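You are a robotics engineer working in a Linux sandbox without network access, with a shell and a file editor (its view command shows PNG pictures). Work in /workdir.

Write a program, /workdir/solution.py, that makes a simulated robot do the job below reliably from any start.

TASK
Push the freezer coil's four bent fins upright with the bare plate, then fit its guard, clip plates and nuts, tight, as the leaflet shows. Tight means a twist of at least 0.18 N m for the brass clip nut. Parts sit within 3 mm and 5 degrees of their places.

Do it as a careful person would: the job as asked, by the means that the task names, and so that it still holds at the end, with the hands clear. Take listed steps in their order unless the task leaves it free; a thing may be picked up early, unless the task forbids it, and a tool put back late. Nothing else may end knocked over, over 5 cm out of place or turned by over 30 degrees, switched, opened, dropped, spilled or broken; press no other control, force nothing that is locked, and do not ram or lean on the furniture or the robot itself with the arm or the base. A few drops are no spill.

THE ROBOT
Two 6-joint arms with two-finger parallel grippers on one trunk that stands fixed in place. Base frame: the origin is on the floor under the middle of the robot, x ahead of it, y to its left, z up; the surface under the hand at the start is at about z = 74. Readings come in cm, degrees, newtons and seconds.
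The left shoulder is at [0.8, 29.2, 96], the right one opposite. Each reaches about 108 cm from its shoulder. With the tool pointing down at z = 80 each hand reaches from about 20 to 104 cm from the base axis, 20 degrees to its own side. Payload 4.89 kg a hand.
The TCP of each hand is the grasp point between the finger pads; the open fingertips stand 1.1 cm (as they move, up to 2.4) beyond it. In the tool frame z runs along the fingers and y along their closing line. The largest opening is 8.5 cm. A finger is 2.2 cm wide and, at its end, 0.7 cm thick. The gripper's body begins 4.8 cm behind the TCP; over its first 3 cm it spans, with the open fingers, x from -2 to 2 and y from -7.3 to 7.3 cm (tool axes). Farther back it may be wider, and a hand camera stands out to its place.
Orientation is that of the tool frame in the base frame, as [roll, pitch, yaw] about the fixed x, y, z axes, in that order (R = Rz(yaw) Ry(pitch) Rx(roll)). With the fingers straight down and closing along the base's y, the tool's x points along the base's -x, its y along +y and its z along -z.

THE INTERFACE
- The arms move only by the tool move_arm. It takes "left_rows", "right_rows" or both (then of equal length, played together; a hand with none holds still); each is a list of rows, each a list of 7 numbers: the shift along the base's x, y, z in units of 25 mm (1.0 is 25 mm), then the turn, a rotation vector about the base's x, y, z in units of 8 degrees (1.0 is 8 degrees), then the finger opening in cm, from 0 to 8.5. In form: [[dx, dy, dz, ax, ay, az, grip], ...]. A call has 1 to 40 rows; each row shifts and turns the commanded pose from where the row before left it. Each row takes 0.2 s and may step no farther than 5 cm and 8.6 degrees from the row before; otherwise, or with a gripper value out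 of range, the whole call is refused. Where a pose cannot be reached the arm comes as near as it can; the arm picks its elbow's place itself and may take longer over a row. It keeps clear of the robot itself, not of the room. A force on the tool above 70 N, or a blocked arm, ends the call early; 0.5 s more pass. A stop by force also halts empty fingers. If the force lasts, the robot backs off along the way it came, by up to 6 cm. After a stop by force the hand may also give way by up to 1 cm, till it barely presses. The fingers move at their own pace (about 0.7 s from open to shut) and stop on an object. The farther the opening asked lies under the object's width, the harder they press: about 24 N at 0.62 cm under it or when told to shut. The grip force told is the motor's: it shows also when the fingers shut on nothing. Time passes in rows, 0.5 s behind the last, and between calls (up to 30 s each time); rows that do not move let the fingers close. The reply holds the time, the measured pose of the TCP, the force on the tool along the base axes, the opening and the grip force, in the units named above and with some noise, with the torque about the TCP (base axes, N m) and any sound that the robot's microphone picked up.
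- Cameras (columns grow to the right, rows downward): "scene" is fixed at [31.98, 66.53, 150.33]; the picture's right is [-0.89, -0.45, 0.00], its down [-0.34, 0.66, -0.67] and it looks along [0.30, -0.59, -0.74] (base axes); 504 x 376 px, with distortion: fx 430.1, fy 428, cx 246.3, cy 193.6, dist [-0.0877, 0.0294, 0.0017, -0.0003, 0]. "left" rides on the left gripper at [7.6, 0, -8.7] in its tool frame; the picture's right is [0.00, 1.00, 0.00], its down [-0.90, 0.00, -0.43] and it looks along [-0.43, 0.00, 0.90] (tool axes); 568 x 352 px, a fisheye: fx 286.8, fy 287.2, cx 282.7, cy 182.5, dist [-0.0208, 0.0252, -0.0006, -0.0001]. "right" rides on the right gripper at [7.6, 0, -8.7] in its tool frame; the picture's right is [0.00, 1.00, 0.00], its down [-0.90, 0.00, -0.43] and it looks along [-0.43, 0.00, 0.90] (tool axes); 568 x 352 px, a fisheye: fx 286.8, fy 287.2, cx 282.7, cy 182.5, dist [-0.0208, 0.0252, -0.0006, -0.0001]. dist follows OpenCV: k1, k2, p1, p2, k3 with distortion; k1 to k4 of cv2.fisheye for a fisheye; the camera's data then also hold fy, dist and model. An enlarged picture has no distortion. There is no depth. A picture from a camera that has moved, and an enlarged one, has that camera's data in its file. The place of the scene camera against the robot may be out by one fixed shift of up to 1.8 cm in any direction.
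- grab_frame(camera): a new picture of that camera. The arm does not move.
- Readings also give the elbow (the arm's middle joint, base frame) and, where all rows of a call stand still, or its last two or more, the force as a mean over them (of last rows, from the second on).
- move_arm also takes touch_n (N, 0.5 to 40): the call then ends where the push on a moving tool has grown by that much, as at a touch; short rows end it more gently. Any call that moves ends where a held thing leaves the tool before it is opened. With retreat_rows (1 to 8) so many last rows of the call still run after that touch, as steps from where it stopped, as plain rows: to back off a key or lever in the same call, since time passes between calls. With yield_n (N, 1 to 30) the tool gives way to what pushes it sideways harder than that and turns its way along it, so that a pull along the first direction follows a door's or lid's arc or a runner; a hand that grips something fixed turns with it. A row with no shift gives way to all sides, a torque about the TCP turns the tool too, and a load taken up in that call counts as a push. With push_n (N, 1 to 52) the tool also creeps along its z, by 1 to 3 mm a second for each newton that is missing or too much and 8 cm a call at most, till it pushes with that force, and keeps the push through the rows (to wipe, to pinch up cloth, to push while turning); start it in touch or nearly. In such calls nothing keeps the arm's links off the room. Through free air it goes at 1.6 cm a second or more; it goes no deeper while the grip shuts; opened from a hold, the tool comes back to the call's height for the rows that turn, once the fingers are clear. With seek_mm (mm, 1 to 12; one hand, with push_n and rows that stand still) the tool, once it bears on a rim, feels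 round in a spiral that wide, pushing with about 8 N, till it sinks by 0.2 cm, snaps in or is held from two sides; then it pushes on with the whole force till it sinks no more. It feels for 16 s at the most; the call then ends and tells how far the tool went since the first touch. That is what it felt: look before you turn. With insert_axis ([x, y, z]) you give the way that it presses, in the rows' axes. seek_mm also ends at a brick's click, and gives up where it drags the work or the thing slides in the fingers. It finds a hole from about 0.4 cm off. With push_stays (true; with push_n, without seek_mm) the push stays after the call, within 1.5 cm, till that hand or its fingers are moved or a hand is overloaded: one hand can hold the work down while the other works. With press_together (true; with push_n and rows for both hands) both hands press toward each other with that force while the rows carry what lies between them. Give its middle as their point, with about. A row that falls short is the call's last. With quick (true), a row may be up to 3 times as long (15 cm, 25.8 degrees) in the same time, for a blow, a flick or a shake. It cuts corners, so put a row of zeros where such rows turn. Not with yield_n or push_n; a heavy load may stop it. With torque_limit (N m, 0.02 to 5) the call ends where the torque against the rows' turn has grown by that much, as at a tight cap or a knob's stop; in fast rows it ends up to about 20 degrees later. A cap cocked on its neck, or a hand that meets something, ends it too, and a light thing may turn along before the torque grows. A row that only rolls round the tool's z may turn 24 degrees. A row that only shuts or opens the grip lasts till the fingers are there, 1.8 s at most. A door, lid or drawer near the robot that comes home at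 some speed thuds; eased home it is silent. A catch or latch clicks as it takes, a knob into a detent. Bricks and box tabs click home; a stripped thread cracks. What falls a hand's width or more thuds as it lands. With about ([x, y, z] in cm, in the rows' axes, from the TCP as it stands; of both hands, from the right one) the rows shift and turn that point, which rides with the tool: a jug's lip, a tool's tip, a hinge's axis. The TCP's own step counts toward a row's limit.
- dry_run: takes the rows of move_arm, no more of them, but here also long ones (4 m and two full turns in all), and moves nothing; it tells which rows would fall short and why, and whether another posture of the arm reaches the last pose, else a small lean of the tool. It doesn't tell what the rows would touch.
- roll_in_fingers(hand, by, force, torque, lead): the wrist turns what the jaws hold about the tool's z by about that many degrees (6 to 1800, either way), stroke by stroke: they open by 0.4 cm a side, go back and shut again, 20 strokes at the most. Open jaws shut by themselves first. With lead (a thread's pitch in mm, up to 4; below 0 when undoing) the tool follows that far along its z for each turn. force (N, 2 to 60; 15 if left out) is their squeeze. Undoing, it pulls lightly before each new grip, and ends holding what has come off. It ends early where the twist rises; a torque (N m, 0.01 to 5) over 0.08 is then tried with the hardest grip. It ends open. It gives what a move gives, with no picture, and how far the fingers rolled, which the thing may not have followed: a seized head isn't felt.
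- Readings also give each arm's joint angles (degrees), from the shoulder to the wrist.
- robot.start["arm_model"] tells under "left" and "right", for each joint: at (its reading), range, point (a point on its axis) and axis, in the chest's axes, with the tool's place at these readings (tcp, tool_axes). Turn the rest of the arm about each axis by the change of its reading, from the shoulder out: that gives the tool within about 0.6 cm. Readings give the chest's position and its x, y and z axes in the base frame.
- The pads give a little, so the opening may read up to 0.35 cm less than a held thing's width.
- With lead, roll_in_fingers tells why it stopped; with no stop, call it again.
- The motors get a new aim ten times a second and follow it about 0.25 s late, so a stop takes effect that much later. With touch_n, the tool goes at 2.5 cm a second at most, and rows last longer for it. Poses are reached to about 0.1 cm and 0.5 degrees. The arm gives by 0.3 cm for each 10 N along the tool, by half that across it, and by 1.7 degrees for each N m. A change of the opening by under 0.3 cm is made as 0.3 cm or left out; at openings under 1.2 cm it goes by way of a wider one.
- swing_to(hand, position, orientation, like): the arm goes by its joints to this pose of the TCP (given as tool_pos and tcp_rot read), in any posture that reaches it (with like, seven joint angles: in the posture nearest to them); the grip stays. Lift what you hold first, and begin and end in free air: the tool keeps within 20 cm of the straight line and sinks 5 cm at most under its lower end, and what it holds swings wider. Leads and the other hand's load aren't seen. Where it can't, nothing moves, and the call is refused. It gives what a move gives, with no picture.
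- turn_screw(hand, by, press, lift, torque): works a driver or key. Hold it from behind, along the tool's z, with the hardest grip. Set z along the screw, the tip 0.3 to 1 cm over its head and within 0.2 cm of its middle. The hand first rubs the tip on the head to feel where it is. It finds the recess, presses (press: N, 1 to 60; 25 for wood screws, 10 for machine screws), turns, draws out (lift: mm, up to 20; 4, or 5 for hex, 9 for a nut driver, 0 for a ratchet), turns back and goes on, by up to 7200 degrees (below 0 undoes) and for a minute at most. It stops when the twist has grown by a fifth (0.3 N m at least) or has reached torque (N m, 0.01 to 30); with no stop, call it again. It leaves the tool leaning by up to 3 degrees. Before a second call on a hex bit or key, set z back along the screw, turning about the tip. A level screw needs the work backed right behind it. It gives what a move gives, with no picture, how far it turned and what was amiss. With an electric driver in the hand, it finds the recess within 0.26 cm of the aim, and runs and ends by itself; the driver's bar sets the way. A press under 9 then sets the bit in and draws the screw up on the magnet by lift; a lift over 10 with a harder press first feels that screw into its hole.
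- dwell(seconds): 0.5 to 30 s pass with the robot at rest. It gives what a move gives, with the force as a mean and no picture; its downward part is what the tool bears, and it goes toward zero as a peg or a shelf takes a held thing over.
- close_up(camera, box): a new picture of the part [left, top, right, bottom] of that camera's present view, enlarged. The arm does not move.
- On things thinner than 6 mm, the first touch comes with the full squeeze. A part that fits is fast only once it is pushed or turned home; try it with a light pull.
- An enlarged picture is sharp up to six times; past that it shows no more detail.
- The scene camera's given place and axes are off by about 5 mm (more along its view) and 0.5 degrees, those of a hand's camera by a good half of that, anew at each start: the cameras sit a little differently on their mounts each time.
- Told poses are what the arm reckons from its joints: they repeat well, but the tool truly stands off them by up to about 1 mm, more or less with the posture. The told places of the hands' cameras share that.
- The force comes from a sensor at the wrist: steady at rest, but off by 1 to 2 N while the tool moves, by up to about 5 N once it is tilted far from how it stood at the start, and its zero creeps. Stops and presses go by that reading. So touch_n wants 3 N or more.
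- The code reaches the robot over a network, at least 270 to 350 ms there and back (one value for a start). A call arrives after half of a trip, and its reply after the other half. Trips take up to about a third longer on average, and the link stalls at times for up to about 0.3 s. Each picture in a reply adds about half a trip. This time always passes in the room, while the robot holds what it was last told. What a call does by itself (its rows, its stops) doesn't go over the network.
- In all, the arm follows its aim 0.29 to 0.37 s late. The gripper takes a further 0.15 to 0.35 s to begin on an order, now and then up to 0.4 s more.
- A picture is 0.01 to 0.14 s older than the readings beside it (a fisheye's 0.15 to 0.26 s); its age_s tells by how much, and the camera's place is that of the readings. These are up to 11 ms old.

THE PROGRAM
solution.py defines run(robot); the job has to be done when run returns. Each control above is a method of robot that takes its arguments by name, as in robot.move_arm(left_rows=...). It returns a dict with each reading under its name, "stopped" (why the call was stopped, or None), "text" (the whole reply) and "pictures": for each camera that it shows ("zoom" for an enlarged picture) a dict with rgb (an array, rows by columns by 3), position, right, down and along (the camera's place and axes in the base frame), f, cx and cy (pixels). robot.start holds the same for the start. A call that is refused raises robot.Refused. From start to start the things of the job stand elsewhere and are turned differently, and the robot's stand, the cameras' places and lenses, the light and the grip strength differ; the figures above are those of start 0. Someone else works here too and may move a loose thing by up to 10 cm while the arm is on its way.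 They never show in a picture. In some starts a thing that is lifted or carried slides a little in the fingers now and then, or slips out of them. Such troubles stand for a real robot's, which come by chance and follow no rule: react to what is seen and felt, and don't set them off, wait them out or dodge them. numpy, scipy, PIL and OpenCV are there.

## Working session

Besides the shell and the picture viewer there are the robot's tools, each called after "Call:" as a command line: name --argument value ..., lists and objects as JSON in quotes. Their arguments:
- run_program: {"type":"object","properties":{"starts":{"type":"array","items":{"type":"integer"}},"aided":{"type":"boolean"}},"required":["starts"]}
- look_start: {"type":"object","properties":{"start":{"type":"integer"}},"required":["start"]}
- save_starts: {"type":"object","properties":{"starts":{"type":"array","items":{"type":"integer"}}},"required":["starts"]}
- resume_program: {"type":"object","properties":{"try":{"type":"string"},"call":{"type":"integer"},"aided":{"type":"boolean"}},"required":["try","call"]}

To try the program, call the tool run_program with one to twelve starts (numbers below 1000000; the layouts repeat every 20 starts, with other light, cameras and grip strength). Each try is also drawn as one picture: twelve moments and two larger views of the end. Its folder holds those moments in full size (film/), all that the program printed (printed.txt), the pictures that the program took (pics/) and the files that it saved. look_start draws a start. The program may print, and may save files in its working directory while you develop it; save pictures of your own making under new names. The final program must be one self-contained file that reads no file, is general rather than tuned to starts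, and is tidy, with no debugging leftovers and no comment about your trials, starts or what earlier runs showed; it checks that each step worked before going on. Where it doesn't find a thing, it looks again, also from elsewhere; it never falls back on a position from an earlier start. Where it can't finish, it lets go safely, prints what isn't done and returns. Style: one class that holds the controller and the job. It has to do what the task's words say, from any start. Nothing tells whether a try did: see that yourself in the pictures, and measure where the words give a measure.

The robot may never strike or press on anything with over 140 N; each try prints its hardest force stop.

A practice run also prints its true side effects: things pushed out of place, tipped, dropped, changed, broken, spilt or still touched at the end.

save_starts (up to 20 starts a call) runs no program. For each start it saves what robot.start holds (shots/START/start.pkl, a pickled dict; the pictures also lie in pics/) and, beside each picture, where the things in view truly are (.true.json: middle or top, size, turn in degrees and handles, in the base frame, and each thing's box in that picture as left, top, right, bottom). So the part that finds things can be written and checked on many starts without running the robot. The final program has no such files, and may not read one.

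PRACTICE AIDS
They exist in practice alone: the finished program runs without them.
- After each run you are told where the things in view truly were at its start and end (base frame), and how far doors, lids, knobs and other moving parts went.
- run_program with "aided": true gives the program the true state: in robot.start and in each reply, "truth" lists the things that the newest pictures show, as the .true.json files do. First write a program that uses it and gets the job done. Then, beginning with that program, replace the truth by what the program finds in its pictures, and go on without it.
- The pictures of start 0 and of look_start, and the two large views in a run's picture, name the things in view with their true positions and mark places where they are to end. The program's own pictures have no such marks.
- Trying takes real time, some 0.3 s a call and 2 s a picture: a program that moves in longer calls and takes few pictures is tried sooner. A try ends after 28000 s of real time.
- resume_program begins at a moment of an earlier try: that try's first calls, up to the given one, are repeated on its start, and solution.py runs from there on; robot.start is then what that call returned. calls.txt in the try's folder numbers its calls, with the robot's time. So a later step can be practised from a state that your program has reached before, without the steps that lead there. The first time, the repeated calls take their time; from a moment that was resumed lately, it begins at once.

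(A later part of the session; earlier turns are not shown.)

```bash
cd /workdir && sed -n 1,70p dev/p3_vision.py; cat dev/p4_coil.py dev/p5_fins.py
```

```text
    # ---- Seeing

    def look(self, hand, points=None):
        """An enlarged picture round some points, or of the camera's whole view."""
        lens = self.lens[hand]
        size = np.array(lens["rgb"].shape[1::-1])
        tool = self.tool(hand)
        box = np.array([[40, 0], size - [40, 0]], float)
        if points is not None:
            camera = tool @ frame(*CAMERA, yaw=90) @ frame(roll=-25.5) @ self.mount[hand]
            rays = carry(inv(camera), points)
            off = np.maximum(norm(rays[:, :2], axis=1, keepdims=True), 1e-6)
            spots = lens["f"] * np.arctan2(off, rays[:, 2:]) * rays[:, :2] / off + [lens["cx"], lens["cy"]]
            low, high = np.clip([spots.min(0), spots.max(0)], *box)
            half = np.maximum((high - low) / 2 + 4, 30)
            box = np.clip([(low + high) / 2 - half, (low + high) / 2 + half], 0, size)
        picture = self.robot.close_up(camera=hand, box=[int(v) for v in box.ravel()])["pictures"]["zoom"]
        camera = np.eye(4)
        camera[:3] = np.column_stack([picture[key] for key in ("right", "down", "along", "position")])
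        camera[:3, :3] = Rotation.from_matrix(camera[:3, :3]).as_matrix()
        return {"hand": hand, "tool": tool, "opening": self.opening(hand), "camera": camera,
                "rgb": picture["rgb"].astype(np.float32), "f": picture["f"],
                "centre": np.array([picture["cx"], picture["cy"]])}

    def view_pose(self, target, distance, yaw=0.0, pitch=0.0, ahead=20.0):
        """The tool pose whose camera has a point at a distance, so many degrees ahead of the tool's z."""
        pose = frame(yaw=yaw, pitch=-pitch) @ DOWN
        ray = np.array([-np.sin(np.radians(ahead)), 0, np.cos(np.radians(ahead))])
        pose[:3, 3] = target - carry(pose, CAMERA + distance * ray)
        return pose

    def visit(self, hand, points, distance, yaw=0.0, pitch=0.0, ahead=20.0, height=100.0):
        """Takes the camera to some points, its yaw counted from the coil's, and looks at them."""
        goal = self.view_pose(points.mean(0), distance, yaw_of(self.coil[hand]) + yaw, pitch, ahead)
        self.travel(hand, self.within_reach(hand, goal), height, 10)
        return self.look(hand, points)

    def project(self, view, points, mount=None):
        """The pixels of points, and their depths."""
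        mount = self.mount[view["hand"]] if mount is None else mount
        rays = carry(inv(view["camera"] @ mount), points)
        depth = np.maximum(rays[..., 2:], 0.1)
        return view["f"] * rays[..., :2] / depth + view["centre"], depth[..., 0]

    def visible(self, view, points):
        """Whether points lie in the picture and clear of the gripper."""
        pixels, _ = self.project(view, points)
        seen = ((pixels > 4) & (pixels < np.array(view["rgb"].shape[1::-1]) - 5)).all(-1)
        into_tool = inv(view["tool"])
        eye = (into_tool @ view["camera"] @ self.mount[view["hand"]])[:3, 3]
        rays = carry(into_tool, points) - eye
        gap = view["opening"] / 2
        tip = 2.5 - 1.3 * (gap / 4.25) ** 3
        for x in (2.0, 1.1, 0.0, -1.1):
            share = (x - eye[0]) / np.minimum(rays[..., 0], -1e-6)
            y, z = np.abs(eye[1] + share * rays[..., 1]), eye[2] + share * rays[..., 2]
            links = (z < tip - 3.7) & (y > np.interp(z, (-7.3, tip - 3.7), (0.5, gap - 0.15)))
            pads = (z < tip) & (y > gap - 0.15) & (y < gap + 1.4) & (abs(x) < 1.5)
            seen &= ~((share < 1) & (links | pads | (z < -4.6)))
        return seen

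    def plan_view(self, view, plane, half, cell):
        """A picture redrawn on a plane (columns along its x), and where it is valid."""
        x, y = np.meshgrid(*[np.arange(-h, h + cell / 2, cell) for h in half])
        points = carry(plane, np.stack([x, y, 0 * x], -1))
        return sample(view["rgb"], self.project(view, points)[0]), self.visible(view, points)

    def directions(self, image, wire):
        """Which way the edges (or bright wires of a width in pixels) run, as doubled-angle vectors."""
        image = cv2.GaussianBlur(np.log(image + 25), (0, 0), max(0.8, wire / 2))
    # ---- The coil

    def spot_coil(self, hand):
        """The coil's rough pose, from high above the bench."""
        for x, y in ((44, 0), (58, 0), (44, 25), (44, -25), (58, 25), (58, -25), (34, 0)):
            self.travel(hand, self.within_reach(hand, frame(x, y, 114) @ DOWN), 105, 10)
            view = self.look(hand)
            plane = frame(x + 14, y, FLANGE_HEIGHT)
            for _, pose in self.search(view, FLANGES, plane, (26, 26), np.arange(-44, 45, 2.0), 0.25, 2):
                near = self.look(hand, corners(pose, FLANGES, 2))
                pose, share = self.fit([near], FLANGES, pose, (1, 1, 1, 0.5, 0.5, 2), (0.8, 0.4, 0.2))
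                if share > 0.6 and self.fit([near], FINS, pose, [0.05] * 6, (0.15,))[1] > 0.3:
                    return pose
        raise Unfinished("the coil was not found")

    def survey(self, hand):
        """Measures the coil's pose and the camera's seat from views all round."""
        coil = next(iter(self.coil.values())) if self.coil else self.spot_coil(hand)
        views = []
        for side, yaw, pitch, distance in ((0, 0, 0, 33), (-10, 0, 0, 23), (10, 0, 0, 23), (0, 30, 15, 28),
                                           (0, 85, 0, 30), (0, 0, -18, 30), (0, -85, 0, 30)):
            goal = self.view_pose(carry(coil, (0, side, 0)), distance, yaw_of(coil) + yaw, pitch)
            self.travel(hand, self.within_reach(hand, goal), 94, 10)
            views.append(self.look(hand, corners(coil, FLANGES, 1.5)))
            level = frame(*coil[:2, 3], FLANGE_HEIGHT, yaw_of(coil))
            if len(views) == 1:
                level = self.search(views[0], FLANGES, level, (2.5, 2.5), np.arange(-3, 3.1), 0.15)[0][1]
            coil, _ = self.fit(views, FLANGES, level, (1, 1, 0.2, 0.1, 0.1, 1), (0.6, 0.3), True)
        coil, share = self.fit(views, COIL, coil, (1, 1, 0.2, 0.1, 0.1, 1), (0.15, 0.1), True)
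        if share < 0.6:
            raise Unfinished(f"the coil could not be measured with the {hand} camera")
        self.coil[hand] = coil
        self.bias[hand] = inv(self.slide_coil(views[0])[0]) @ coil

    def knows_coil(self, hand):
        return hand in self.coil

    def slide_coil(self, view):
        return self.fit([view], FLANGES, self.coil[view["hand"]], (0.5, 0.5, 0.001, 0.001, 0.001, 1), (0.3, 0.15, 0.1))

    def check_coil(self, hand):
        """Follows the coil if it has shifted since it was measured."""
        coil, share = self.slide_coil(self.visit(hand, corners(self.coil[hand], FLANGES, 1.5), 33, height=94))
        if share > 0.5:
            self.coil[hand] = coil @ self.bias[hand]
        else:
            self.survey(hand)

    # ---- The bare plate

    def standing_plate(self):
        """The bare plate's pose if it is seen standing in its slot, else None."""
        standing = self.coil["right"] @ SLOT @ frame(z=-SLOT_DEPTH, roll=-1)
        showing = PLATE_RIM[PLATE_RIM[:, (2, 5)].min(1) > SLOT_DEPTH]
        views = [self.visit("right", corners(standing, showing, 1.5), 24, yaw, 25, 22, 102) for yaw in (-50, 50)]
        plate, share = self.fit(views, showing, standing, (0.3, 0.2, 0.1, 2, 1, 1), (0.6, 0.3, 0.15))
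        return plate if share > 0.38 else None

    def glide(self, *plates, speed=2.5):
        """Takes the bare plate through some poses, stopping if it meets something or slides in the fingers."""
        opening = self.opening("right")
        for plate in plates:
            stopped = self.move("right", plate @ inv(self.held), speed, touch_n=4)
            if stopped or abs(self.opening("right") - opening) > 0.11:
                raise Unfinished("the bare plate met something or slid in the fingers")

    def insert_bare_plate(self):
        """Feels for the slot with the bare plate's tip, and leaves the plate in it."""
        def tip(across, height):
            return slot @ frame(0, across, height) @ inv(self.held)

        slot = self.coil["right"] @ SLOT
        self.travel("right", tip(0.8, 4))
        self.glide(slot @ frame(0, 0.8, 1.5))
        if self.part is FALLEN_PLATE:
            self.sight_held()
        view = self.look("right", corners(slot, HOLDER))
        slot, _ = self.fit([view], HOLDER, slot, (0.2, 0.2, 0.02, 0.01, 0.01, 0.5), (0.4, 0.2, 0.1))
        short = self.lower("right", tip(0.8, 0), 0.6)
        if self.state["stopped"]:
            self.held = self.held @ frame(z=-short)
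            self.go("right", tip(0.8, 0.5), 3)
            for across in sorted(np.arange(-0.6, 0.61, 0.04), key=abs):
                self.go("right", tip(across, 0.5), 3)
                entered = self.lower("right", tip(across, -0.7), 0) < 0.15
                if entered and self.lower("right", tip(across, -SLOT_DEPTH)) < 2:
                    return self.release("right", self.part.opening, 9)
                self.go("right", tip(across, 0.5), 3)
        raise Unfinished("the bare plate did not go back into its slot")

    def stand_bare_plate(self, plate):
        """Takes the fallen bare plate by its edges, and stands it in its slot or lays it where that is easier."""
        place = self.take(FALLEN_PLATE, plate, [SLOT @ frame(z=-SLOT_DEPTH)], PLATE_RESTS)
        if tilt_of(place) < 45:
            self.insert_bare_plate()
        else:
            self.set_down(place, (3, 2.5), 5.0)

    def take_bare_plate(self, plate):
        """Takes the bare plate by its upper end and draws it up to above the coil."""
        self.travel("right", plate @ BLADE_HOLD @ frame(z=-7), 102)
        self.pick(BARE_PLATE, plate, plate @ BLADE_HOLD)
        self.shift("right", (0, 0, max(1, FLANGE_HEIGHT + BLADE_CLEARANCE - 2.5 - plate[2, 3])), 3)

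    def sight_blade(self):
        """Corrects the blade's place across the fingers, from its dark edge-on shape against a flange."""
        plate = self.tool("right") @ self.held
        view = self.look("right", carry(plate, [(-2, y, z) for y in (-1, 1) for z in (-1, 7.5)]))
        grey = cv2.GaussianBlur(np.log(view["rgb"] + 25), (0, 0), 1.2)
        slopes = np.gradient(grey, axis=1)
        side = np.sign((inv(plate) @ view["camera"] @ self.mount["right"])[1, 3])
        sides = np.array([np.linspace((-2, -0.05 * side, 0.5), (-2, -0.05 * side, 7), 20),
                          np.linspace((-1.5, 0.05 * side, 0), (1.4, 0.05 * side, 0), 20)])
        tries = [frame(0, y, 11, roll=roll) @ frame(z=-11)
                 for y in np.arange(-0.15, 0.16, 0.03) for roll in np.arange(-3, 3.01, 0.06)]
        pixels, _ = self.project(view, np.array([carry(plate @ step, sides) for step in tries]))
        edges = side * sample(slopes, pixels).mean(axis=(2, 3))
        contrast = edges[:, 1] - edges[:, 0]
        self.held = self.held @ tries[contrast.argmax()]

    def watch_blade(self):
        """Corrects the blade's place along the fingers' faces by the left camera. Returns whether it sits well."""
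        tool = self.coil["left"] @ inv(self.coil["right"]) @ self.tool("right")
        plate = tool @ self.held @ frame(z=-1.5)
        view = self.look("left", corners(plate, BARE_PLATE.outline, 3))
        face = BARE_PLATE.outline[:, (0, 2, 1, 3, 5, 4, 6)]
        plate = self.search(view, face, plate @ frame(roll=90), (3.5, 3), range(-18, 19), 0.08)[0][1] @ frame(roll=-90)
        plate, share = self.fit([view], BARE_PLATE.outline, plate, (0.5, 0.01, 0.5, 0.05, 3, 0.05), (0.4, 0.15))
        if share > 0.4:
            self.held = inv(tool) @ plate
        slip = self.held @ BLADE_HOLD
        return share > 0.4 and norm(slip[:3, 3]) < 0.9 and tilt_of(slip) < 6

    def measure_blade(self):
        """Shows the bare plate to both cameras over the left flange, to learn how it sits in the fingers."""
        coil = self.coil["right"]
        tip = inv(coil) @ self.tool("right") @ self.held
        self.glide(*[coil @ stop for stop in BLADE_ROUTE if stop[1, 3] > tip[1, 3] - 0.5],
                   coil @ BLADE_SPOT @ frame(z=2.2, pitch=-10, roll=8))
        self.sight_blade()
        if not self.watch_blade():
            raise Unfinished("the bare plate slid in the fingers")

    def regrip_blade(self):
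        """Stands the bare plate on its tip between loose fingers, and grips it anew."""
        if not self.holding():
            raise Unfinished("the bare plate slipped out of the fingers")
        spot = self.coil["right"] @ BLADE_SPOT
        self.travel("right", spot @ frame(z=5.5) @ BLADE_HOLD)
        self.watch_blade()
        self.go("right", spot @ frame(z=2.5) @ inv(self.held), 4)
        self.lower("right", spot @ inv(self.held), 3)
        self.set_grip("right", 1.4)
        self.go("right", spot @ BLADE_HOLD, 2.5)
        self.set_grip("right", 0.0)
        self.held = inv(BLADE_HOLD)

    # ---- The fins

    def bent_flaps(self):
        """The flaps whose tops the left camera does not see in line with their fins."""
        view = self.look("left", corners(self.coil["left"], FINS))
        coil, _ = self.fit([view], FINS, self.coil["left"], [0.1] * 6, (0.2, 0.1))
        bent = []
        for x, y, side in FLAPS:
            flap, share = self.fit([view], FLAP, coil @ frame(x, y), (0.01, 0.3, 0.01, 0.01, 0.01, 0.01), (0.25, 0.1))
            if share < 0.6 or abs((inv(coil) @ flap)[1, 3] - y) > 0.06:
                bent.append((x, y, side))
        return bent

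    def push_flap(self, x, y, side, press):
        """Slips the blade in behind a flap, and pushes till it also meets the straight part of the fin."""
        def blade(along, across, z=-1.15):
            return self.coil["right"] @ frame(x - np.sign(x) * along, y + side * across, z)

        self.glide(self.coil["right"] @ BLADE_ROUTE[-1], blade(5.2, 0.5, BLADE_CLEARANCE))
        self.glide(blade(5.2, 0.5), speed=1.5)
        self.move("right", blade(5.2, 0.92) @ inv(self.held), 1.0)
        self.glide(blade(1.4, 0.92), speed=1.5)
        self.move("right", blade(1.4, 0.085 - press) @ inv(self.held), 0.6)
        self.move("right", blade(1.4, 0.5) @ inv(self.held), 1.5)
        self.glide(blade(1.4, 0.5, BLADE_CLEARANCE))

    def push_flaps(self):
        """Pushes the flaps till they are seen upright, a little farther each round."""
        for press in (0.25, 0.33, 0.41):
            for flap in self.bent:
                self.measure_blade()
                self.push_flap(*flap, press)
            self.measure_blade()
            self.glide(*[self.coil["right"] @ stop for stop in BLADE_ROUTE[::-1]])
            self.bent = self.bent_flaps()
            if not self.bent:
                break

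    def straighten_fins(self):
        plate = self.standing_plate()
        if plate is None:
            plate = self.find(BARE_PLATE, STANDS)[0]
            if tilt_of(plate) > 60 or self.awkwardness("right", plate @ BLADE_HOLD, BARE_PLATE.opening) > 3:
                return self.stand_bare_plate(plate)
        self.take_bare_plate(plate)
        watch = self.view_pose(carry(self.coil["left"], (-1, 12.6, 7)), 38, yaw_of(self.coil["left"]) - 90, 33, 10)
        self.travel("left", self.within_reach("left", watch), 110, 10)
        if not self.watch_blade():
            self.regrip_blade()
        for _ in range(5):
            with suppress(Unfinished):
                self.push_flaps()
                return self.insert_bare_plate()
            self.regrip_blade()
        self.insert_bare_plate()

    def fins_done(self):
        return not self.bent and self.standing_plate() is not None
```

```bash
cd /workdir && cat dev/p6_parts.py dev/p7_nuts.py dev/p8_job.py
```

```text
    # ---- The guard and the clip plates

    def grasp_cost(self, part, pose):
        return min(cost + self.awkwardness(part.hand, pose @ hold @ frame(z=-0.9), part.opening)
                   for hold, cost in part.holds)

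    def push_out(self, part, pose):
        """Pushes a flat part by its end out of a gap, if possible not over the board's edges, where it may catch."""
        def start(axis, turn):
            return axis @ frame(-reach, pitch=6) @ frame(-0.7 if turn % 180 else -1.1, 0, 2.5, turn) @ DOWN

        def off_board(points):
            along = carry(inv(self.coil[hand]), points)[..., 0]
            return along.min() < BOARD_EDGES[0] + 0.2 or along.max() > BOARD_EDGES[1] - 0.2

        def cost(choice):
            axis, turn, length = choice
            way = [frame(*share * length * axis[:3, 0]) for share in np.linspace(0, 1, 5)]
            blocked = max(10 * self.overlap(hand, carry(frame(z=0.9) @ shift, points), 0)
                          + self.awkwardness(hand, frame(z=0.9) @ shift @ start(axis, turn), 0) for shift in way)
            edges = 8 * off_board(carry(way[-1], points)) + 12 * off_board(carry(axis, (-reach, 0, 0)))
            return blocked + edges + length / 6 + turn % 180 / 20 + self.grasp_cost(part, way[-1] @ pose)

        hand, points = part.hand, corners(pose, part.outline, 0)
        axis = frame(*points.mean(0)[:2], points[:, 2].min(), yaw_of(frame_along(carry(pose, part.edges[0]))))
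        reach = carry(inv(axis), points)[:, 0].max() + 0.25
        axis, turn, length = min(product((axis, axis @ frame(yaw=180)), (0, 90, -90, 180), range(1, 22, 2)), key=cost)
        self.log("PUSH", axis[:3, 0], length, turn, cost((axis, turn, length)))
        self.set_grip(hand, 0.0)
        self.approach(hand, start(axis, turn), 4, 0)
        if self.lower(hand, start(axis, turn), 0.5) < 0.4 and self.state["stopped"]:
            self.shift(hand, (0, 0, 0.03), 1)
            self.shift(hand, (length + 1) * axis[:3, 0], 1.2, touch_n=6)
        self.release(hand, 0.0, 6)

    def take(self, part, pose, goals, rests=()):
        """Picks up a flat part for one of some goals or, if that is too awkward, for a rest. Returns that place."""
        def cost(choice):
            (hold, hold_cost), (place, place_cost) = choice
            ends = np.array([pose @ hold, release_pose(coil @ place, hold)]) @ frame(z=-0.9)
            return hold_cost + place_cost + sum(self.awkwardness(hand, end, part.opening) for end in ends)

        hand, coil = part.hand, self.coil[part.hand]
        if np.ptp(corners(pose, part.outline, 0)[:, 2]) < 1.8 and self.grasp_cost(part, pose) > 6:
            self.push_out(part, pose)
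            raise Unfinished(f"the {part.name} had to be pushed out of a gap")
        places = [(goal, 0) for goal in goals] + [(rest, 4) for rest in rests if norm(coil @ rest - pose) > 2]
        (hold, _), (place, _) = choice = min(product(part.holds, places), key=cost)
        self.log("take", part.name, "cost %.1f" % cost(choice), "hold", hold[:3, 3], turn_of(hold @ DOWN), "place", place[:3, 3])
        self.approach(hand, pose @ hold, 6, part.opening)
        view = self.look(hand, corners(pose, part.outline))
        pose, share = self.fit([view], part.outline, pose, (0.1, 0.1, 0.07, 0.7, 0.7, 1), (0.4, 0.2, 0.1))
        if share < 0.5:
            raise Unfinished(f"the {part.name} is no longer where it was seen")
        self.set_grip(hand, part.opening)
        self.go(hand, pose @ hold @ frame(z=-3))
        self.pick(part, pose, pose @ hold)
        self.sight_held()
        return coil @ place

    def set_down(self, place, heights, opening):
        """Carries the held part over a place, sights it at falling heights, and sets it down."""
        part = self.part
        self.travel(part.hand, frame(z=heights[0]) @ place @ inv(self.held), 88.5)
        for height in heights[1:]:
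            self.sight_held()
            self.go(part.hand, frame(z=height) @ place @ inv(self.held), 4)
        short = self.lower(part.hand, release_pose(place, inv(self.held)), 0.3 * (part is GUARD))
        self.log("short", short)
        if short > 0.35:
            self.shift(part.hand, (0, 0, 1.5), 3)
            raise Unfinished(f"the {part.name} met something above its place")
        self.release(part.hand, opening, 5)

    def seated(self, part, seat, distance):
        """Whether the camera sees a part in its seat."""
        seat = self.coil[part.hand] @ seat
        view = self.visit(part.hand, corners(seat, part.outline), distance, 0, -10, 12, 90)
        pose, share = self.fit([view], part.outline, seat, (0.5, 0.5, 0.5, 2, 2, 2), (0.5, 0.25, 0.1))
        error = inv(seat) @ pose
        return share > 0.45 and norm(error[:2, 3]) < 0.22 and abs(error[2, 3]) < 0.3 and norm(turn_of(error)) < 2.5

    def fit_guard(self):
        self.boxes.add(STANDING_PLATE_BOX)
        self.check_coil("left")
        seat = self.take(GUARD, self.find(GUARD)[0], [GUARD_SEAT, GUARD_SEAT @ frame(yaw=180)])
        self.set_down(seat, (2.2, 1.3, 1.1), GUARD.opening)

    def guard_seated(self):
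        return self.seated(GUARD, GUARD_SEAT, 28)

    def fit_clip(self, number):
        self.boxes.add(GUARD_TAB_BOX)
        self.check_coil("right")
        coil = self.coil["right"]
        clip = max(self.find(CLIP, STUDS[:number]), key=lambda pose: carry(inv(coil) @ pose, (3, 0, 0)) @ (0, 0.03, 1))
        place = self.take(CLIP, clip, [STUDS[number]], CLIP_RESTS)
        if any(norm(inv(coil) @ clip - stand) < 2 for stand in STANDS):
            # Crosswise to the edges that it passes over, a plate that falls stays the right way up.
            for y, z, speed in ((-26, -1.4, 8), (-26, 3.6, 8), (-8, 3.6, 15)):
                self.go("right", coil @ frame(3, y, z, 90) @ frame(-3.35) @ inv(self.held), speed)
        self.set_down(place, (2.4, 1.7, 1.5), 4.9)

    def clip_seated(self, number):
        return self.seated(CLIP, STUDS[number], 22)

    # ---- Finding nuts

    def measure_cast(self, view):
        """Learns the camera's colour cast from what is nearly grey in a picture."""
        colours = view["rgb"][::4, ::4].reshape(-1, 3)
        tints = np.log(colours[(colours.min(1) > 40) & (colours.max(1) < 220)] + 10)
        tints -= tints[:, 1:2]
        for spread in (0.2, 0.15, 0.1, 0.07):
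            near = norm(tints - self.cast, axis=1) < spread
            if near.any():
                self.cast = np.median(tints[near], 0)

    def brass_patches(self, view, plane, half, cell, level):
        """The rims of the brass-coloured patches of about a nut's size, as points on a plane."""
        def disc(size):
            return cv2.getStructuringElement(cv2.MORPH_ELLIPSE, (int(size / cell) | 1,) * 2)

        def rims(mask):
            return cv2.findContours(mask, cv2.RETR_EXTERNAL, cv2.CHAIN_APPROX_NONE)[0]

        image, valid = self.plan_view(view, plane, (half, half), cell)
        image = cv2.GaussianBlur(image, (0, 0), 0.8)
        red, green, blue = (np.log(image + 10) - self.cast).transpose(2, 0, 1)
        brass = green - blue - np.maximum(1.4 * (red - green), 0.55 * (green - red)) > level
        _, labels, stats, _ = cv2.connectedComponentsWithStats(np.uint8((image[..., 1] > 200) & (red < green + 0.12)))
        glare = (stats[labels, cv2.CC_STAT_AREA] * cell ** 2 < 7) & (labels > 0)
        mask = cv2.morphologyEx(np.uint8((brass | glare) & valid), cv2.MORPH_CLOSE, disc(0.1))
        cv2.drawContours(mask, rims(mask), -1, 1, cv2.FILLED)
        patches = []
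        for rim in rims(cv2.morphologyEx(mask, cv2.MORPH_OPEN, disc(0.45))):
            sides = np.array(cv2.minAreaRect(rim)[1]) * cell
            left, top, width, height = cv2.boundingRect(rim)
            if 1.2 < sides.min() and 2 < sides.max() < 5 and brass[top:top + height, left:left + width].mean() > 0.04:
                patches.append(carry(plane, np.c_[rim[:, 0] * cell - half, np.zeros(len(rim))]))
        return patches

    def poses_from_rims(self, views, rims):
        """Poses of a nut that may explain its rims in some pictures, with a credit where the rims leave no doubt."""
        ways = np.array(ring(1, 0, 36))[1:, :2].T
        middle = np.vstack(rims).mean(0)
        extents = [(self.project(view, rim)[0] @ ways).max(0) for view, rim in zip(views, rims)]
        pixels = [self.project(view, middle)[1] / view["f"] for view in views]

        def misses(step, start):
            hull = carry(start @ nudge(np.r_[step, 0]), NUT_HULL)
            return np.concatenate([((self.project(view, hull)[0] @ ways).max(0) - extent) * pixel
                                   for view, extent, pixel in zip(views, extents, pixels)])

        def solve(start):
            answer = least_squares(misses, np.zeros(5), loss="soft_l1", f_scale=0.03, x_scale=[1, 1, 1, 40, 40],
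                                   max_nfev=25, args=(start,))
            return start @ nudge(np.r_[answer.x, 0]), abs(answer.fun).mean()

        nut, miss = min((solve(frame(*middle, yaw, pitch)) for yaw in (0, 90, 180, 270) for pitch in (20, 70, 120)),
                        key=lambda answer: answer[1])
        flipped, flipped_miss = solve(nut @ frame(roll=180))
        if flipped_miss < miss + 0.015:
            return [(nut, 0), (flipped, 0), (frame(*nut[:3, 3]), 0)]
        return [(nut, 0.2 * (miss < 0.085)), (frame(*nut[:3, 3]), 0)]

    def fit_nut_end(self, views, nut):
        """Fits the end of a nut that faces the cameras. A nut that nearly stands is taken to stand."""
        facing = [(inv(nut) @ view["camera"])[2, 3] for view in views]
        side = np.sign(max(facing, key=abs))
        views = [view for view, height in zip(views, facing) if side * height > 4] or views
        model = NUT.outline if side > 0 else NUT_BACK
        nut, share = self.fit(views, model, nut, (0.2, 0.2, 0.2, 5, 5, 0.01), (0.3, 0.2, 0.1))
        if tilt_of(nut) < 5:
            return self.fit(views, model, frame(*nut[:3, 3]), (0.1, 0.1, 0.1, 0.01, 0.01, 0.01), (0.1,))
        return nut, share

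    def nut_in(self, views, spot):
        """The pose of the nut that two pictures show near a spot, or None."""
        found = [(None, 0.6)]
        for level in (0.16, 0.25, 0.35):
            patches = [self.brass_patches(view, frame(*spot), 4.0, 0.03, level) for view in views]
            if all(patches) and max(share for _, share in found) < 0.9:
                rims = [min(rims, key=lambda rim: norm(rim.mean(0) - spot)) for rims in patches]
                for guess, credit in self.poses_from_rims(views, rims):
                    nut, share = self.fit_nut_end(views, guess)
                    found.append((nut, share + credit))
        return max(found, key=lambda answer: answer[1])[0]

    def measure_nut(self, spot):
        """Looks at a spot from its free sides till two pictures show a nut there. Returns its pose, or None."""
        def cost(yaw):
            pose = self.within_reach("right", self.view_pose(spot, 29, yaw_of(self.coil["right"]) + yaw, 6, 24))
            sight = np.linspace(spot, carry(pose, CAMERA), 20)[2:]
            return self.awkwardness("right", pose, NUT.opening) + 2 * self.overlap("right", sight, 1.5)

        yaws, views = sorted(range(-150, 151, 15), key=cost), []
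        while yaws and (len(views) < 2 or cost(yaws[0]) < 3):
            views.append(self.visit("right", spot + np.array(rectangle(3.2, 3.2)), 29, yaws[0], 6, 24, 90))
            yaws = [yaw for yaw in yaws if abs(wrap(yaw - yaws[0])) >= 75]
            for earlier in views[:-1]:
                nut = self.nut_in([earlier, views[-1]], spot)
                if nut is not None:
                    return nut
        return None

    def find_nut(self, taken):
        """The pose of a nut that is not on one of the taken studs."""
        coil = self.coil["right"]
        self.set_grip("right", NUT.opening)
        for x, y in self.lost + NUT.lookouts:
            view = self.visit("right", carry(coil @ frame(x, y, -6), rectangle(14, 14)), 34, 0, 0, 8, 95)
            self.measure_cast(view)
            for z in (BOARD_TOP + 1, 1.2):
                for rim in self.brass_patches(view, coil @ frame(x, y, z), 18, 0.08, 0.28):
                    spot = rim.mean(0)
                    place = carry(inv(coil), spot)
                    on_coil = (abs(place[:2]) < (11, 15.5)).all()
                    fitted = any(norm((place - stud[:3, 3])[:2]) < 2 for stud in taken)
                    if on_coil == (z > 0) and place[0] > -23 and not fitted:
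                        nut = self.measure_nut(spot)
                        if nut is not None:
                            return nut
        raise Unfinished("no loose nut was found")

    # ---- Fitting nuts

    def nut_grasps(self, nut):
        """For each lean against a nut's axis, the cost and the tool pose of the easiest grasp."""
        grasps = {}
        for lean in range(-170, 181, 10):
            poses = [nut @ frame(yaw=spin) @ nut_hold(lean) for spin in range(0, 360, 10)]
            costs = [self.awkwardness("right", pose, NUT.opening) if pose[2, 2] < -0.3 else np.inf for pose in poses]
            grasps[lean] = min(costs), poses[np.argmin(costs)]
        return grasps

    def plan_nut(self, nut):
        """How to grip a nut, and where to set it down next if it cannot go straight to a stud."""
        def next_stage(grasps):
            plans = [(cost + ends[lean][0] + later, grasp, ends[lean][1])
                     for ends, later in stages for lean, (cost, grasp) in grasps.items()]
            return min(plans, key=lambda plan: plan[0])

        grasps, stages = self.nut_grasps(nut), []
        for rest in NUT_RESTS:
            ends = self.nut_grasps(self.coil["right"] @ rest)
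            stages.append((ends, 1.5 + (next_stage(ends)[0] if stages else 0)))
        cost, grasp, release = next_stage(grasps)
        if tilt_of(nut) < 1 and grasps[0][0] < cost:
            (cost, grasp), release = grasps[0], None
        self.log("plan", round(cost, 2), np.array([s[1] for s in stages]), "tilt", round(tilt_of(nut)), "at", (inv(self.coil["right"]) @ nut)[:3, 3], nut[:3, 2], "grasp", grasp[:3, 2], release is not None and (release[:3, 2], round(tilt_of(release @ inv(grasp) @ nut))))
        return grasp, release

    def take_nut(self, taken):
        """Picks up a nut along its axis; one that lies awkwardly is first turned upright on a clip plate's pad."""
        nut = self.find_nut(taken)
        for _ in range(6):
            grasp, release = self.plan_nut(nut)
            self.approach("right", grasp, 4, NUT.opening, 88.5)
            self.pick(NUT, nut, grasp)
            if release is None:
                return
            spot = (release @ self.held)[:3, 3]
            self.travel("right", frame(z=1.2) @ release, 88.5)
            self.move("right", frame(z=-0.4) @ release, 1.0, touch_n=3.5)
            self.release("right", NUT.opening)
            nut = self.measure_nut(spot)
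            if nut is None:
                raise Unfinished("a nut did not stay where it was set down")
        raise Unfinished("a nut could not be stood upright")

    def start_nut(self, seat):
        """Sets the held nut on the tip of a stud."""
        def over(height):
            tool = seat @ frame(z=height) @ DOWN
            return frame(*carry(seat, (0, 0, height)) - (tool @ self.held)[:3, 3]) @ tool

        self.travel("right", over(1.8), 88.5)
        for height in (1.8, 1.4):
            self.sight_held()
            self.go("right", over(height), 4)
        short = self.lower("right", over(0.6), 0.6)
        self.log("nut short", short)

    def nut_height(self, seat, guess):
        """How high above its seat the right camera sees a nut on a stud, or None."""
        expected = seat @ frame(z=guess)
        view = self.look("right", corners(expected, NUT.outline))
        nut, share = self.fit([view], NUT.outline, expected, (0.03, 0.03, 0.5, 1, 1, 0.01), (0.5, 0.25, 0.1))
        return (inv(seat) @ nut)[2, 3] if share > 0.5 else None

    def visit_stud(self, number):
        """Goes over a stud. Returns its nut's seat, and how high above that a nut is seen, if any."""
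        seat = self.coil["right"] @ STUDS[number] @ NUT_SEAT
        self.set_grip("right", NUT.opening)
        self.travel("right", seat @ frame(z=6) @ DOWN)
        return seat, self.nut_height(seat, 0.3)

    def roll_nut(self, seat, height, turns, torque):
        """Screws a nut on or back. Returns its new height, and whether the twist rose to the torque."""
        self.state = self.robot.roll_in_fingers(hand="right", by=360 * turns, lead=turns / abs(turns), torque=torque)
        firm = "twist" in (self.state["stopped"] or "")
        self.aim["right"], self.grip["right"] = self.tool("right"), self.opening("right")
        self.release("right", NUT.opening, 0)
        height = self.nut_height(seat, max(0, height - 0.08 * turns))
        if height is None:
            raise Unfinished("the nut came off its stud")
        self.go("right", seat @ frame(z=height + 1.75) @ DOWN, 3)
        self.log("nut height", height, firm)
        return height, firm

    def fit_nut(self, number):
        self.check_coil("right")
        seat, height = self.visit_stud(number)
        if height is None:
            self.take_nut(STUDS[:number])
            self.start_nut(seat)
            height = 0.6
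        else:
            self.lower("right", seat @ frame(z=height + 1.75) @ DOWN, 0, 2.5)
        for torque in NUT_TORQUES:
            height, firm = self.roll_nut(seat, height, 3, torque)
            if firm and height < NUT_GAP:
                self.tight.add(number)
                break
            if firm:
                height, _ = self.roll_nut(seat, height, -1, 2 * torque)
        self.release("right", NUT.opening)

    def nut_tight(self, number):
        height = self.visit_stud(number)[1] if number in self.tight else None
        return height is not None and height < NUT_GAP

    # ---- The job

    def attempt(self, hand, action, *arguments):
        """Does something with one hand, the other out of its way. After a mishap the hand lets go."""
        mishaps = Unfinished, self.robot.Refused, ValueError, cv2.error
        try:
            self.park(OTHER[hand])
            return action(*arguments)
        except mishaps as mishap:
            print(f"Mishap: {mishap}.")
            self.log("MISHAP", mishap)
            with suppress(*mishaps):
                self.let_go(hand)

    def persist(self, hand, step, check, *arguments):
        """Does a step, and again from a fresh look while its check fails. Returns whether it worked."""
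        self.lost, self.missed = [], []
        for _ in range(9):
            self.attempt(hand, step, *arguments)
            if self.attempt(hand, check, *arguments):
                return True
        return False

    def work(self):
        steps = {
            "finding the coil with the left camera": ("left", self.survey, self.knows_coil, "left"),
            "finding the coil with the right camera": ("right", self.survey, self.knows_coil, "right"),
            "straightening the fins and putting the bare plate back": ("right", self.straighten_fins, self.fins_done),
            "fitting the guard": ("left", self.fit_guard, self.guard_seated),
            "fitting the left clip plate": ("right", self.fit_clip, self.clip_seated, 0),
            "fitting the right clip plate": ("right", self.fit_clip, self.clip_seated, 1),
            "tightening the left nut": ("right", self.fit_nut, self.nut_tight, 0),
            "tightening the right nut": ("right", self.fit_nut, self.nut_tight, 1)}
        done = list(takewhile(lambda name: self.persist(*steps[name]), steps))
        undone = [name for name, (hand, _, check, *arguments) in steps.items()
                  if name not in done or not self.attempt(hand, check, *arguments)]
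        for hand in SIDES:
            self.attempt(hand, self.park, hand)
        print(f"Not done: {'; '.join(undone)}." if undone else "The job is done.")


def run(robot):
    CoilFitter(robot).work()
```

```bash
cd /workdir && cat dev/hook.py; cat /tmp/full.py; echo ----; cat /tmp/e.py; echo ---; cat dev/lg.sh dev/pm.py dev/pc.py; cat dev/off.py
```

```text
# ======== development hooks
import pickle, base64, time
from PIL import Image as _Im
np.set_printoptions(precision=2,suppress=True,linewidth=170)
class Stop(Exception): pass
class Dev(CoilFitter):
    quiet=False; stepno=0; done_steps=0; skip=(); last=99; drops={}; gone=0; due=None
    def __init__(s,robot,saved=None):
        s.logf=open('log.txt','w'); s.nv=0; s.calls=0; s.views=[]
        class W:
            def __getattr__(w,k):
                a=getattr(robot,k)
                if k=='Refused' or not callable(a): return a
                def f(**kw):
                    s.calls+=1; r=a(**kw)
                    if k!='close_up' and k!='grab_frame':
                        h=kw.get('hand') or ('left' if 'left_rows' in kw else 'right')
                        opts={a:b for a,b in kw.items() if not a.endswith('_rows') and a!='hand'}
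                        extra=[l for l in r['text'].split('\n') if not l.startswith(('stop','time_s','left_','right_','chest','left joints','right joints'))]
                        if k!='dry_run': s.log('   .',k[:4],h[0],opts or '',np.array(r[h+'_tool_pos']),np.array(r[h+'_tcp_rot']),'F',r[h+'_contact_force'],'T',r[h+'_ft_torque'],'op',r[h+'_opening'],r[h+'_gripper_force'],r['stopped'] or '',extra or '')
                    return r
                return f
        if saved:
            s.__dict__.update(pickle.loads(base64.b64decode(saved))); s.robot=W(); s.state=dict(robot.start)
            for l in s.lens.values(): l['rgb']=np.zeros(l['rgb'],np.uint8)
        else: super().__init__(W())
    def log(s,*a): print(s.calls,'%.0fs'%getattr(s,'state',{}).get('time_s',0),*a,file=s.logf,flush=True)
    def checkpoint(s,name):
        d={k:v for k,v in s.__dict__.items() if k not in('robot','state','logf','views','stepno','skip','last','drops','slides')}
        d['lens']={h:{**{k:l[k] for k in('f','cx','cy')},'rgb':l['rgb'].shape} for h,l in s.lens.items()}
        open(f'ck_{name}.txt','w').write(base64.b64encode(pickle.dumps(d)).decode()); s.log('CHECKPOINT',name)
    def look(s,hand,points=None):
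        v=super().look(hand,points); s.nv+=1; v['n']=s.nv
        pickle.dump({**v,'rgb':cv2.imencode('.png',v['rgb'].astype(np.uint8))[1],'mount':s.mount[hand],'coil':s.coil.get(hand)},open(f'v{s.nv:03d}.pkl','wb'))
        s.log('look',hand,s.nv); return v
    def fit(s,views,model,pose,spread,reaches,calibrate=False):
        P,sh=super().fit(views,model,pose,spread,reaches,calibrate)
        if s.quiet: return P,sh
        name=([k for k,v in globals().items() if (v is model or getattr(v,'outline',0) is model) and k.isupper()]+['?'])[0]
        d=inv(pose)@P
        s.log('fit',name,[v['n'] for v in views],'share %.2f'%sh,'at',P[:3,3],'yaw %.2f'%yaw_of(P),'step',d[:3,3],turn_of(d),('mount '+str(s.mount[views[0]['hand']][:3,3])+str(turn_of(s.mount[views[0]['hand']]))) if calibrate else '')
        pickle.dump((name,model,P),open(f'f{views[-1]["n"]:03d}.pkl','ab'))
        return P,sh
    def search(s,view,model,*a,**k):
        r=super().search(view,model,*a,**k)
        s.log('search',view['n'],[(round(float(c),2),np.round(p[:2,3],1).tolist(),round(yaw_of(p))) for c,p in r]); return r
    def persist(s,hand,step,check,*a):
        s.stepno+=1
        if s.stepno<=s.done_steps or s.stepno in s.skip: return True
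        if s.stepno>s.last: raise Stop
        r=super().persist(hand,step,check,*a)
        if r: s.done_steps=s.stepno; s.checkpoint(str(s.stepno))
        return r
    def locate(s,part,views,spot):
        s.quiet=True; t=time.time()
        try: r=super().locate(part,views,spot)
        finally: s.quiet=False
        s.log('LOCATE',part.name,[v['n'] for v in views],spot.round(2).tolist(),len(r),'%.0fs'%(time.time()-t))
        for i,P in enumerate(r): pickle.dump((str(i),part.outline,P),open(f'f{views[-1]["n"]:03d}.pkl','ab'))
        return r
    def watch_blade(s):
        r=super().watch_blade(); s.log('watch',r,s.held[:3,3],turn_of(s.held@DOWN)); return r
    def regrip_blade(s):
        s.log('REGRIP'); super().regrip_blade()
    slides={}; measures=0
    def measure_blade(s):
        super().measure_blade(); s.measures+=1
        if s.measures in s.slides:
            dz,dx=s.slides[s.measures]; held=s.held; spot=s.coil['right']@frame(-2,12.6)
            s.travel('right',spot@frame(z=1)@BLADE_HOLD); s.lower('right',spot@BLADE_HOLD,1); s.set_grip('right',1.0)
            s.go('right',spot@frame(z=dz)@BLADE_HOLD@frame(pitch=dx),2.5); s.set_grip('right',0.0); s.log('INJECTED slide',dz,dx); s.state['right_opening']=0.2
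    def pick(s,part,pose,grasp):
        s.gone=0; L=s.drops.get(part.name); s.due=L.pop(0) if L else None
        return super().pick(part,pose,grasp)
    def play(s,hand,rows,**o):
        if s.due is not None and s.part and s.part.hand==hand:
            for i,r in enumerate(rows):
                s.gone+=2.5*norm(r[:3])
                if s.gone>s.due:
                    s.due=None; op=s.opening(hand)+1.3; g=s.grip[hand]
                    super().play(hand,[[*r[:6],g if k<i-1 else op] for k,r in enumerate(rows[:i+1])]+[[0,0,0,0,0,0,op]]*5)
                    s.log('INJECTED',s.part.name,(inv(s.coil[hand])@s.tool(hand))[:3,3])
                    super().play(hand,[[0,0,0,0,0,0,g]]*4)
                    raise Unfinished('injected drop of '+s.part.name)
        return super().play(hand,rows,**o)
def dev_run(robot,**k):
    s=Dev(robot,SAVED); s.__dict__.update(k)
    try: s.work()
    except Stop: s.park('left'); s.park('right'); print('STOP')
    print(s.calls,s.state['time_s'])
def rng_of(robot): return np.random.default_rng(int(robot.start['pictures']['left']['rgb'].sum()) if 'left' in robot.start.get('pictures',{}) else None)
def dev_resume(robot,**k):
    s=Dev(robot,SAVED); s.__dict__.update(k); s.aim={h:s.tool(h) for h in SIDES}; s.grip={h:min(8.5,s.opening(h)) for h in SIDES}
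    try: s.work()
    except Stop: s.park('left'); s.park('right'); print('STOP')
    print(s.calls,s.state['time_s'])
def dev_fresh(robot,**k):
    class R:
        start={**robot.dwell(seconds=0.5),'pictures':{h:robot.grab_frame(camera=h)['pictures'][h] for h in SIDES}}
        def __getattr__(r,n): return getattr(robot,n)
    s=Dev(R()); s.__dict__.update(k); s.calls+=3; s.bent=[]; s.boxes|={STANDING_PLATE_BOX,GUARD_TAB_BOX}
    s.move('right',frame(z=max(0,100-s.tool('right')[2,3]))@s.tool('right'))
    try: s.work()
    except Stop: s.park('left'); s.park('right'); print('STOP')
    print(s.calls,s.state['time_s'])

def run(robot): dev_run(robot)
----

def run(robot):
    rng=rng_of(robot); u=lambda a,b,n:[round(float(x),1) for x in rng.uniform(a,b,n)]
    drops={'guard':u(3,30,1),'clip plate':u(3,22,1)+[999]+u(3,12,1),'nut':u(3,22,1)+[999]*int(rng.integers(1,3))+u(3,14,1)}
    print(drops); dev_run(robot, skip=(3,), drops=drops, bent=[])
---
#!/bin/bash
# lg.sh run from to
awk -v a=$2 -v b=$3 '$1>=a&&$1<=b' /workdir/runs/$1/log.txt | grep -v ' look ' | sed 's/stopped in row.*/STOP/; s/ T \[[^]]*\]//; s/  */ /g; s/{.touch_n.: [0-9.]*}/t/' | cut -c1-${4:-150}
import sys,glob,os; sys.path.insert(0,'/workdir/dev')
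from mont import mont
from PIL import Image
import numpy as np
d,a,b=sys.argv[1],int(sys.argv[2]),int(sys.argv[3]); cols=int(sys.argv[4]); sc=float(sys.argv[5]); out=sys.argv[6] if len(sys.argv)>6 else '/tmp/a.png'
fs=[f for f in sorted(glob.glob(f'/workdir/runs/{d}/pics/*.png')) if a<=int(os.path.basename(f).split('_')[0])<=b]
mont([np.array(Image.open(f).convert('RGB').resize((360,280))) for f in fs],out,cols,sc,[os.path.basename(f)[:-4] for f in fs])
import sys,glob,os
d=sys.argv[1]
pics=sorted(int(os.path.basename(f).split('_')[0]) for f in glob.glob(f'/workdir/runs/{d}/pics/*_zoom.png'))
calls=[int(l.split()[0]) for l in open(f'/workdir/runs/{d}/calls.txt') if 'close_up' in l]
m=dict(zip(pics,calls)); print(len(pics),len(calls),[(p,m.get(int(p))) for p in sys.argv[2:]])
import sys,os; sys.path.insert(0,'/workdir/dev'); os.chdir('/workdir')
import glob,pickle,time
src=''.join(open(f).read() for f in sorted(glob.glob('/workdir/dev/p[0-9]_*.py')))
exec(compile(src,'core','exec'))
from truth import things,start
from mont import mont
np.set_printoptions(precision=2,suppress=True,linewidth=170)
class Fake:
    def __init__(s,st): s.start=st
def startview(F,st,h):
    p=st['pictures'][h];f=250.;c=np.array([360,200.])
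    K=np.array([[p['f'],0,p['cx']],[0,p['fy'],p['cy']],[0,0,1]])
    m=cv2.fisheye.initUndistortRectifyMap(K,np.array(p['dist']),np.eye(3),np.array([[f,0,c[0]],[0,f,c[1]],[0,0,1]]),(720,380),cv2.CV_32FC1)
    cam=np.eye(4);cam[:3]=np.column_stack([p[k] for k in('right','down','along','position')]);cam[:3,:3]=Rotation.from_matrix(cam[:3,:3]).as_matrix()
    return dict(hand=h,tool=F.tool(h),opening=8.5,camera=cam,rgb=cv2.remap(p['rgb'],*m,cv2.INTER_LINEAR,borderMode=cv2.BORDER_REPLICATE).astype(np.float32),f=f,centre=c)
def overlay(F,view,model,pose,scale=1,im=None,col=(255,0,255),gamma=1):
    if im is None: im=cv2.resize((255*(view['rgb']/255)**gamma).astype(np.uint8),None,fx=scale,fy=scale,interpolation=cv2.INTER_CUBIC)
    a,b=(((F.project(view,carry(pose,e))[0]+.5)*scale-.5) for e in(model[:,:3],model[:,3:6]))
    v=F.visible(view,carry(pose,(model[:,:3]+model[:,3:6])/2))
    for p,q,k in zip(a,b,v):
        if k and max(abs(p).max(),abs(q).max())<1e4: cv2.line(im,tuple(((p*.8+q*.2)*16).astype(int)),tuple(((q*.8+p*.2)*16).astype(int)),col,1,cv2.LINE_AA,4)
    return im
def loadview(d,n):
    v=pickle.load(open(f'/workdir/runs/{d}/v{n:03d}.pkl','rb')); v['rgb']=cv2.imdecode(v['rgb'],1).astype(np.float32); return v
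def fitter(v=None):
    F=CoilFitter(Fake(start(0)))
    if v is not None: F.mount[v['hand']]=v['mount']
    return F
def fits(d,n):
    out=[]
    try:
        f=open(f'/workdir/runs/{d}/f{n:03d}.pkl','rb')
        while True: out.append(pickle.load(f))
    except (EOFError,FileNotFoundError): return out
def show(items,cols=3,out='/tmp/a.png',scale=1,over=True,gamma=1):
    ims=[]
    for d,n in items:
        v=loadview(d,n);F=fitter(v);im=(255*(v['rgb']/255)**gamma).astype(np.uint8)
        if over:
            last={}
            for name,m,P in fits(d,n): last[name]=(m,P)
            for m,P in last.values(): im=overlay(F,v,m,P,im=im)
        ims.append(im)
    mont(ims,out,cols,scale,[f'{d} {n}' for d,n in items])
def rect(v,plane,half,cell,gamma=1,grid=1):
    im=fitter(v).plan_view(v,plane,half,cell)[0]; im=(255*(im/255)**gamma).astype(np.uint8).copy()
    if grid:
        xs=np.arange(-(half[0]//grid)*grid,half[0],grid);ys=np.arange(-(half[1]//grid)*grid,half[1],grid)
        for a in xs:
            x=int(round((a+half[0])/cell)); cv2.putText(im,f'{a:g}',(x+1,10),0,.33,(255,0,0))
            for b in ys: cv2.drawMarker(im,(x,int(round((b+half[1])/cell))),(255,0,0),0,3)
        for b in ys: cv2.putText(im,f'{b:g}',(0,int(round((b+half[1])/cell))-1),0,.33,(255,0,0))
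    return im
```

```bash
cd /workdir && ls runs/037_start224 | grep -v pkl; ls runs/037_start224/film; dev/lg.sh 037_start224 236 275 170
```

```text
calls.txt
ck_1.txt
ck_2.txt
ck_4.txt
ck_5.txt
film
film.png
log.txt
pics
printed.txt
solution.py
00_0s.png
01_33s.png
02_73s.png
03_115s.png
04_170s.png
05_246s.png
06_347s.png
07_483s.png
08_666s.png
09_784s.png
10_929s.png
11_1081s.png
236 557s . move r [ 52.11 -15.24 104.09] [179.9 -10. 179.3] F [-0.8, 0.6, 0.2] op 5.07 0.0 
237 560s . move r [ 46.53 -2.76 104.12] [180. 0. 179.3] F [-0.4, -0.4, 0.8] op 5.07 0.0 
238 562s fit FLANGES [63] share 0.96 at [50.24 -2.79 81.77] yaw -0.81 step [0.02 0.02 0. ] [ 0. 0. -0.] 
239 562s . move r [ 46.53 -2.76 106. ] [180. 0. 179.3] F [-0.8, 0.1, 1.1] op 5.07 0.1 
240 564s . move r [ 53.62 -27.75 105.97] [-179.9 12.2 -70.7] F [-0.8, -0.3, 1.5] op 5.07 0.1 
241 569s . move r [ 53.76 -27.75 106.1 ] [-179.9 12.2 -70.8] F [-1.1, -0.1, 1.1] op 5.07 0.0 
243 571s . move r [ 54.07 -13.91 106.06] [179.9 11.9 69.3] F [-0.6, 0.4, 0.6] op 5.07 0.1 
244 579s . move r [ 53.92 -13.77 105.96] [179.9 11.9 69.3] F [-0.3, 0.7, 0.9] op 5.07 0.1 
246 581s . move r [ 43.94 -20.62 105.96] [179.8 12.1 179.4] F [-0.2, -0.7, 1.3] op 5.07 0.1 
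247 586s locate clip plate [(0.76, [-4.2, -18.1, -6.6], 1), (0.75, [-4.2, -18.1, -6.6], 0), (0.32, [2.3, -17.9, -5.6], 3), (0.27, [2.9, -17.9, -5.6], 3), (0.24, [13.0, -9
247 586s LOCATE clip plate [64, 65, 66] [51.31, -20.7, 78.77] 1 3s
247 586s PUSH [-1. -0.08 0. ] 9 -90 17.06690628235916
248 586s . move r [ 43.94 -20.61 105.96] [179.8 12.1 179.4] F [-0.2, -0.5, 1.6] op 0.0 16.3 
249 596s . move r [ 53.23 -20.34 105.96] [-174. 0.1 -85. ] F [-0.9, -0.4, 1.3] op 0.0 16.0 
250 601s . move r [ 53.24 -20.36 81.42] [-174. 0.1 -85.1] F [-1.0, -0.1, 1.9] op 0.0 16.2 
251 604s . move r t [ 53.68 -20.32 77.3 ] [-174. 0.1 -85.1] F [-0.9, -0.2, 2.8] op 0.0 16.5 STOP
252 610s . move r [ 53.68 -20.32 77.3 ] [-174. 0.1 -85.1] F [-0.6, -0.2, 2.2] op 0.0 15.7 
253 612s . move r t [ 51.16 -20.55 77.44] [-173.8 0.1 -85.1] F [0.1, -0.3, 1.4] op 0.0 16.6 STOP
254 615s . move r [ 50.53 -20.6 83.26] [-173.8 0.1 -85.1] F [-0.5, -0.8, 1.5] op 0.0 16.1 
254 618s MISHAP the clip plate had to be pushed out of a gap
255 618s . move r [ 50.24 -20.63 90.3 ] [-173.7 0.1 -85.1] F [-0.3, -0.1, 0.9] op 0.0 15.9 
256 621s . move r [ 50.26 -20.61 94.21] [-173.8 0.1 -85.1] F [-0.3, -0.4, 1.2] op 0.0 16.5 
257 623s . move r [ 52.22 -15.16 94.2 ] [180. -10. 179.3] F [-1.1, 0.2, 1.3] op 0.0 16.2 
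258 627s fit CLIP [67] share 0.30 at [ 44. -15.16 83.23] yaw -2.40 step [ 0.08 -0.05 1.47] [ 1.16 0.27 -1.58] 
259 627s . move r [ 52.2 -15.19 104.11] [179.9 -10. 179.4] F [-1.1, -0.1, 0.7] op 0.0 15.8 
260 630s . move r [ 46.6 -2.73 104.1 ] [179.9 0.1 179.4] F [-0.2, -0.4, 1.1] op 0.0 16.8 
261 632s fit FLANGES [68] share 0.97 at [50.25 -2.79 81.77] yaw -0.82 step [0.01 0. 0. ] [ 0. -0. 0.] 
262 632s . move r [ 46.61 -2.74 106.02] [179.9 0.1 179.4] F [-0.7, 0.2, 0.5] op 0.0 16.4 
263 634s . move r [ 53.57 -27.54 106. ] [-179.8 12.1 -70.9] F [-0.4, -0.3, 1.2] op 0.0 16.6 
265 639s . move r [ 53.88 -13.77 106.05] [180. 12. 69.4] F [-0.7, 0.6, 0.5] op 0.0 16.4 
266 647s . move r [ 53.83 -13.59 106. ] [180. 12. 69.4] F [-0.7, -0.3, 0.8] op 0.0 16.2 
268 649s . move r [ 43.73 -20.53 105.97] [179.9 12.2 179.2] F [-1.0, -0.2, 1.7] op 0.0 16.3 
269 654s locate clip plate [(0.76, [-5.2, -18.2, -6.5], 1), (0.64, [-5.2, -18.2, -6.5], 2), (0.3, [-14.4, -9.9, 4.4], 7), (0.29, [4.1, -11.3, -0.2], 3), (0.28, [-10.7, -1
269 654s LOCATE clip plate [69, 70, 71] [51.17, -20.55, 78.77] 1 3s
269 654s PUSH [-1. -0.08 0. ] 9 -90 16.10497753904904
270 654s . move r [ 52.31 -20.39 105.96] [-173.8 0. -85.2] F [-0.1, -0.2, 1.2] op 0.0 16.1 
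271 666s . move r [ 52.31 -20.41 81.38] [-173.8 0. -85.2] F [-0.2, 0.3, 1.7] op 0.0 16.4 
272 669s . move r t [ 52.69 -20.15 77.32] [-173.9 0. -85.2] F [-0.9, -0.1, 2.4] op 0.0 16.7 STOP
273 675s . move r [ 52.69 -20.15 77.32] [-173.8 0. -85.2] F [-0.7, -0.1, 1.7] op 0.0 16.4 
274 677s . move r t [ 49.96 -20.38 77.41] [-173.9 0. -85.2] F [-0.7, -0.1, 2.9] op 0.0 16.3 STOP
275 680s . move r [ 49.36 -20.47 83.25] [-173.8 0. -85.2] F [-0.2, -0.5, 0.8] op 0.0 16.0 
275 683s MISHAP the clip plate had to be pushed out of a gap
```

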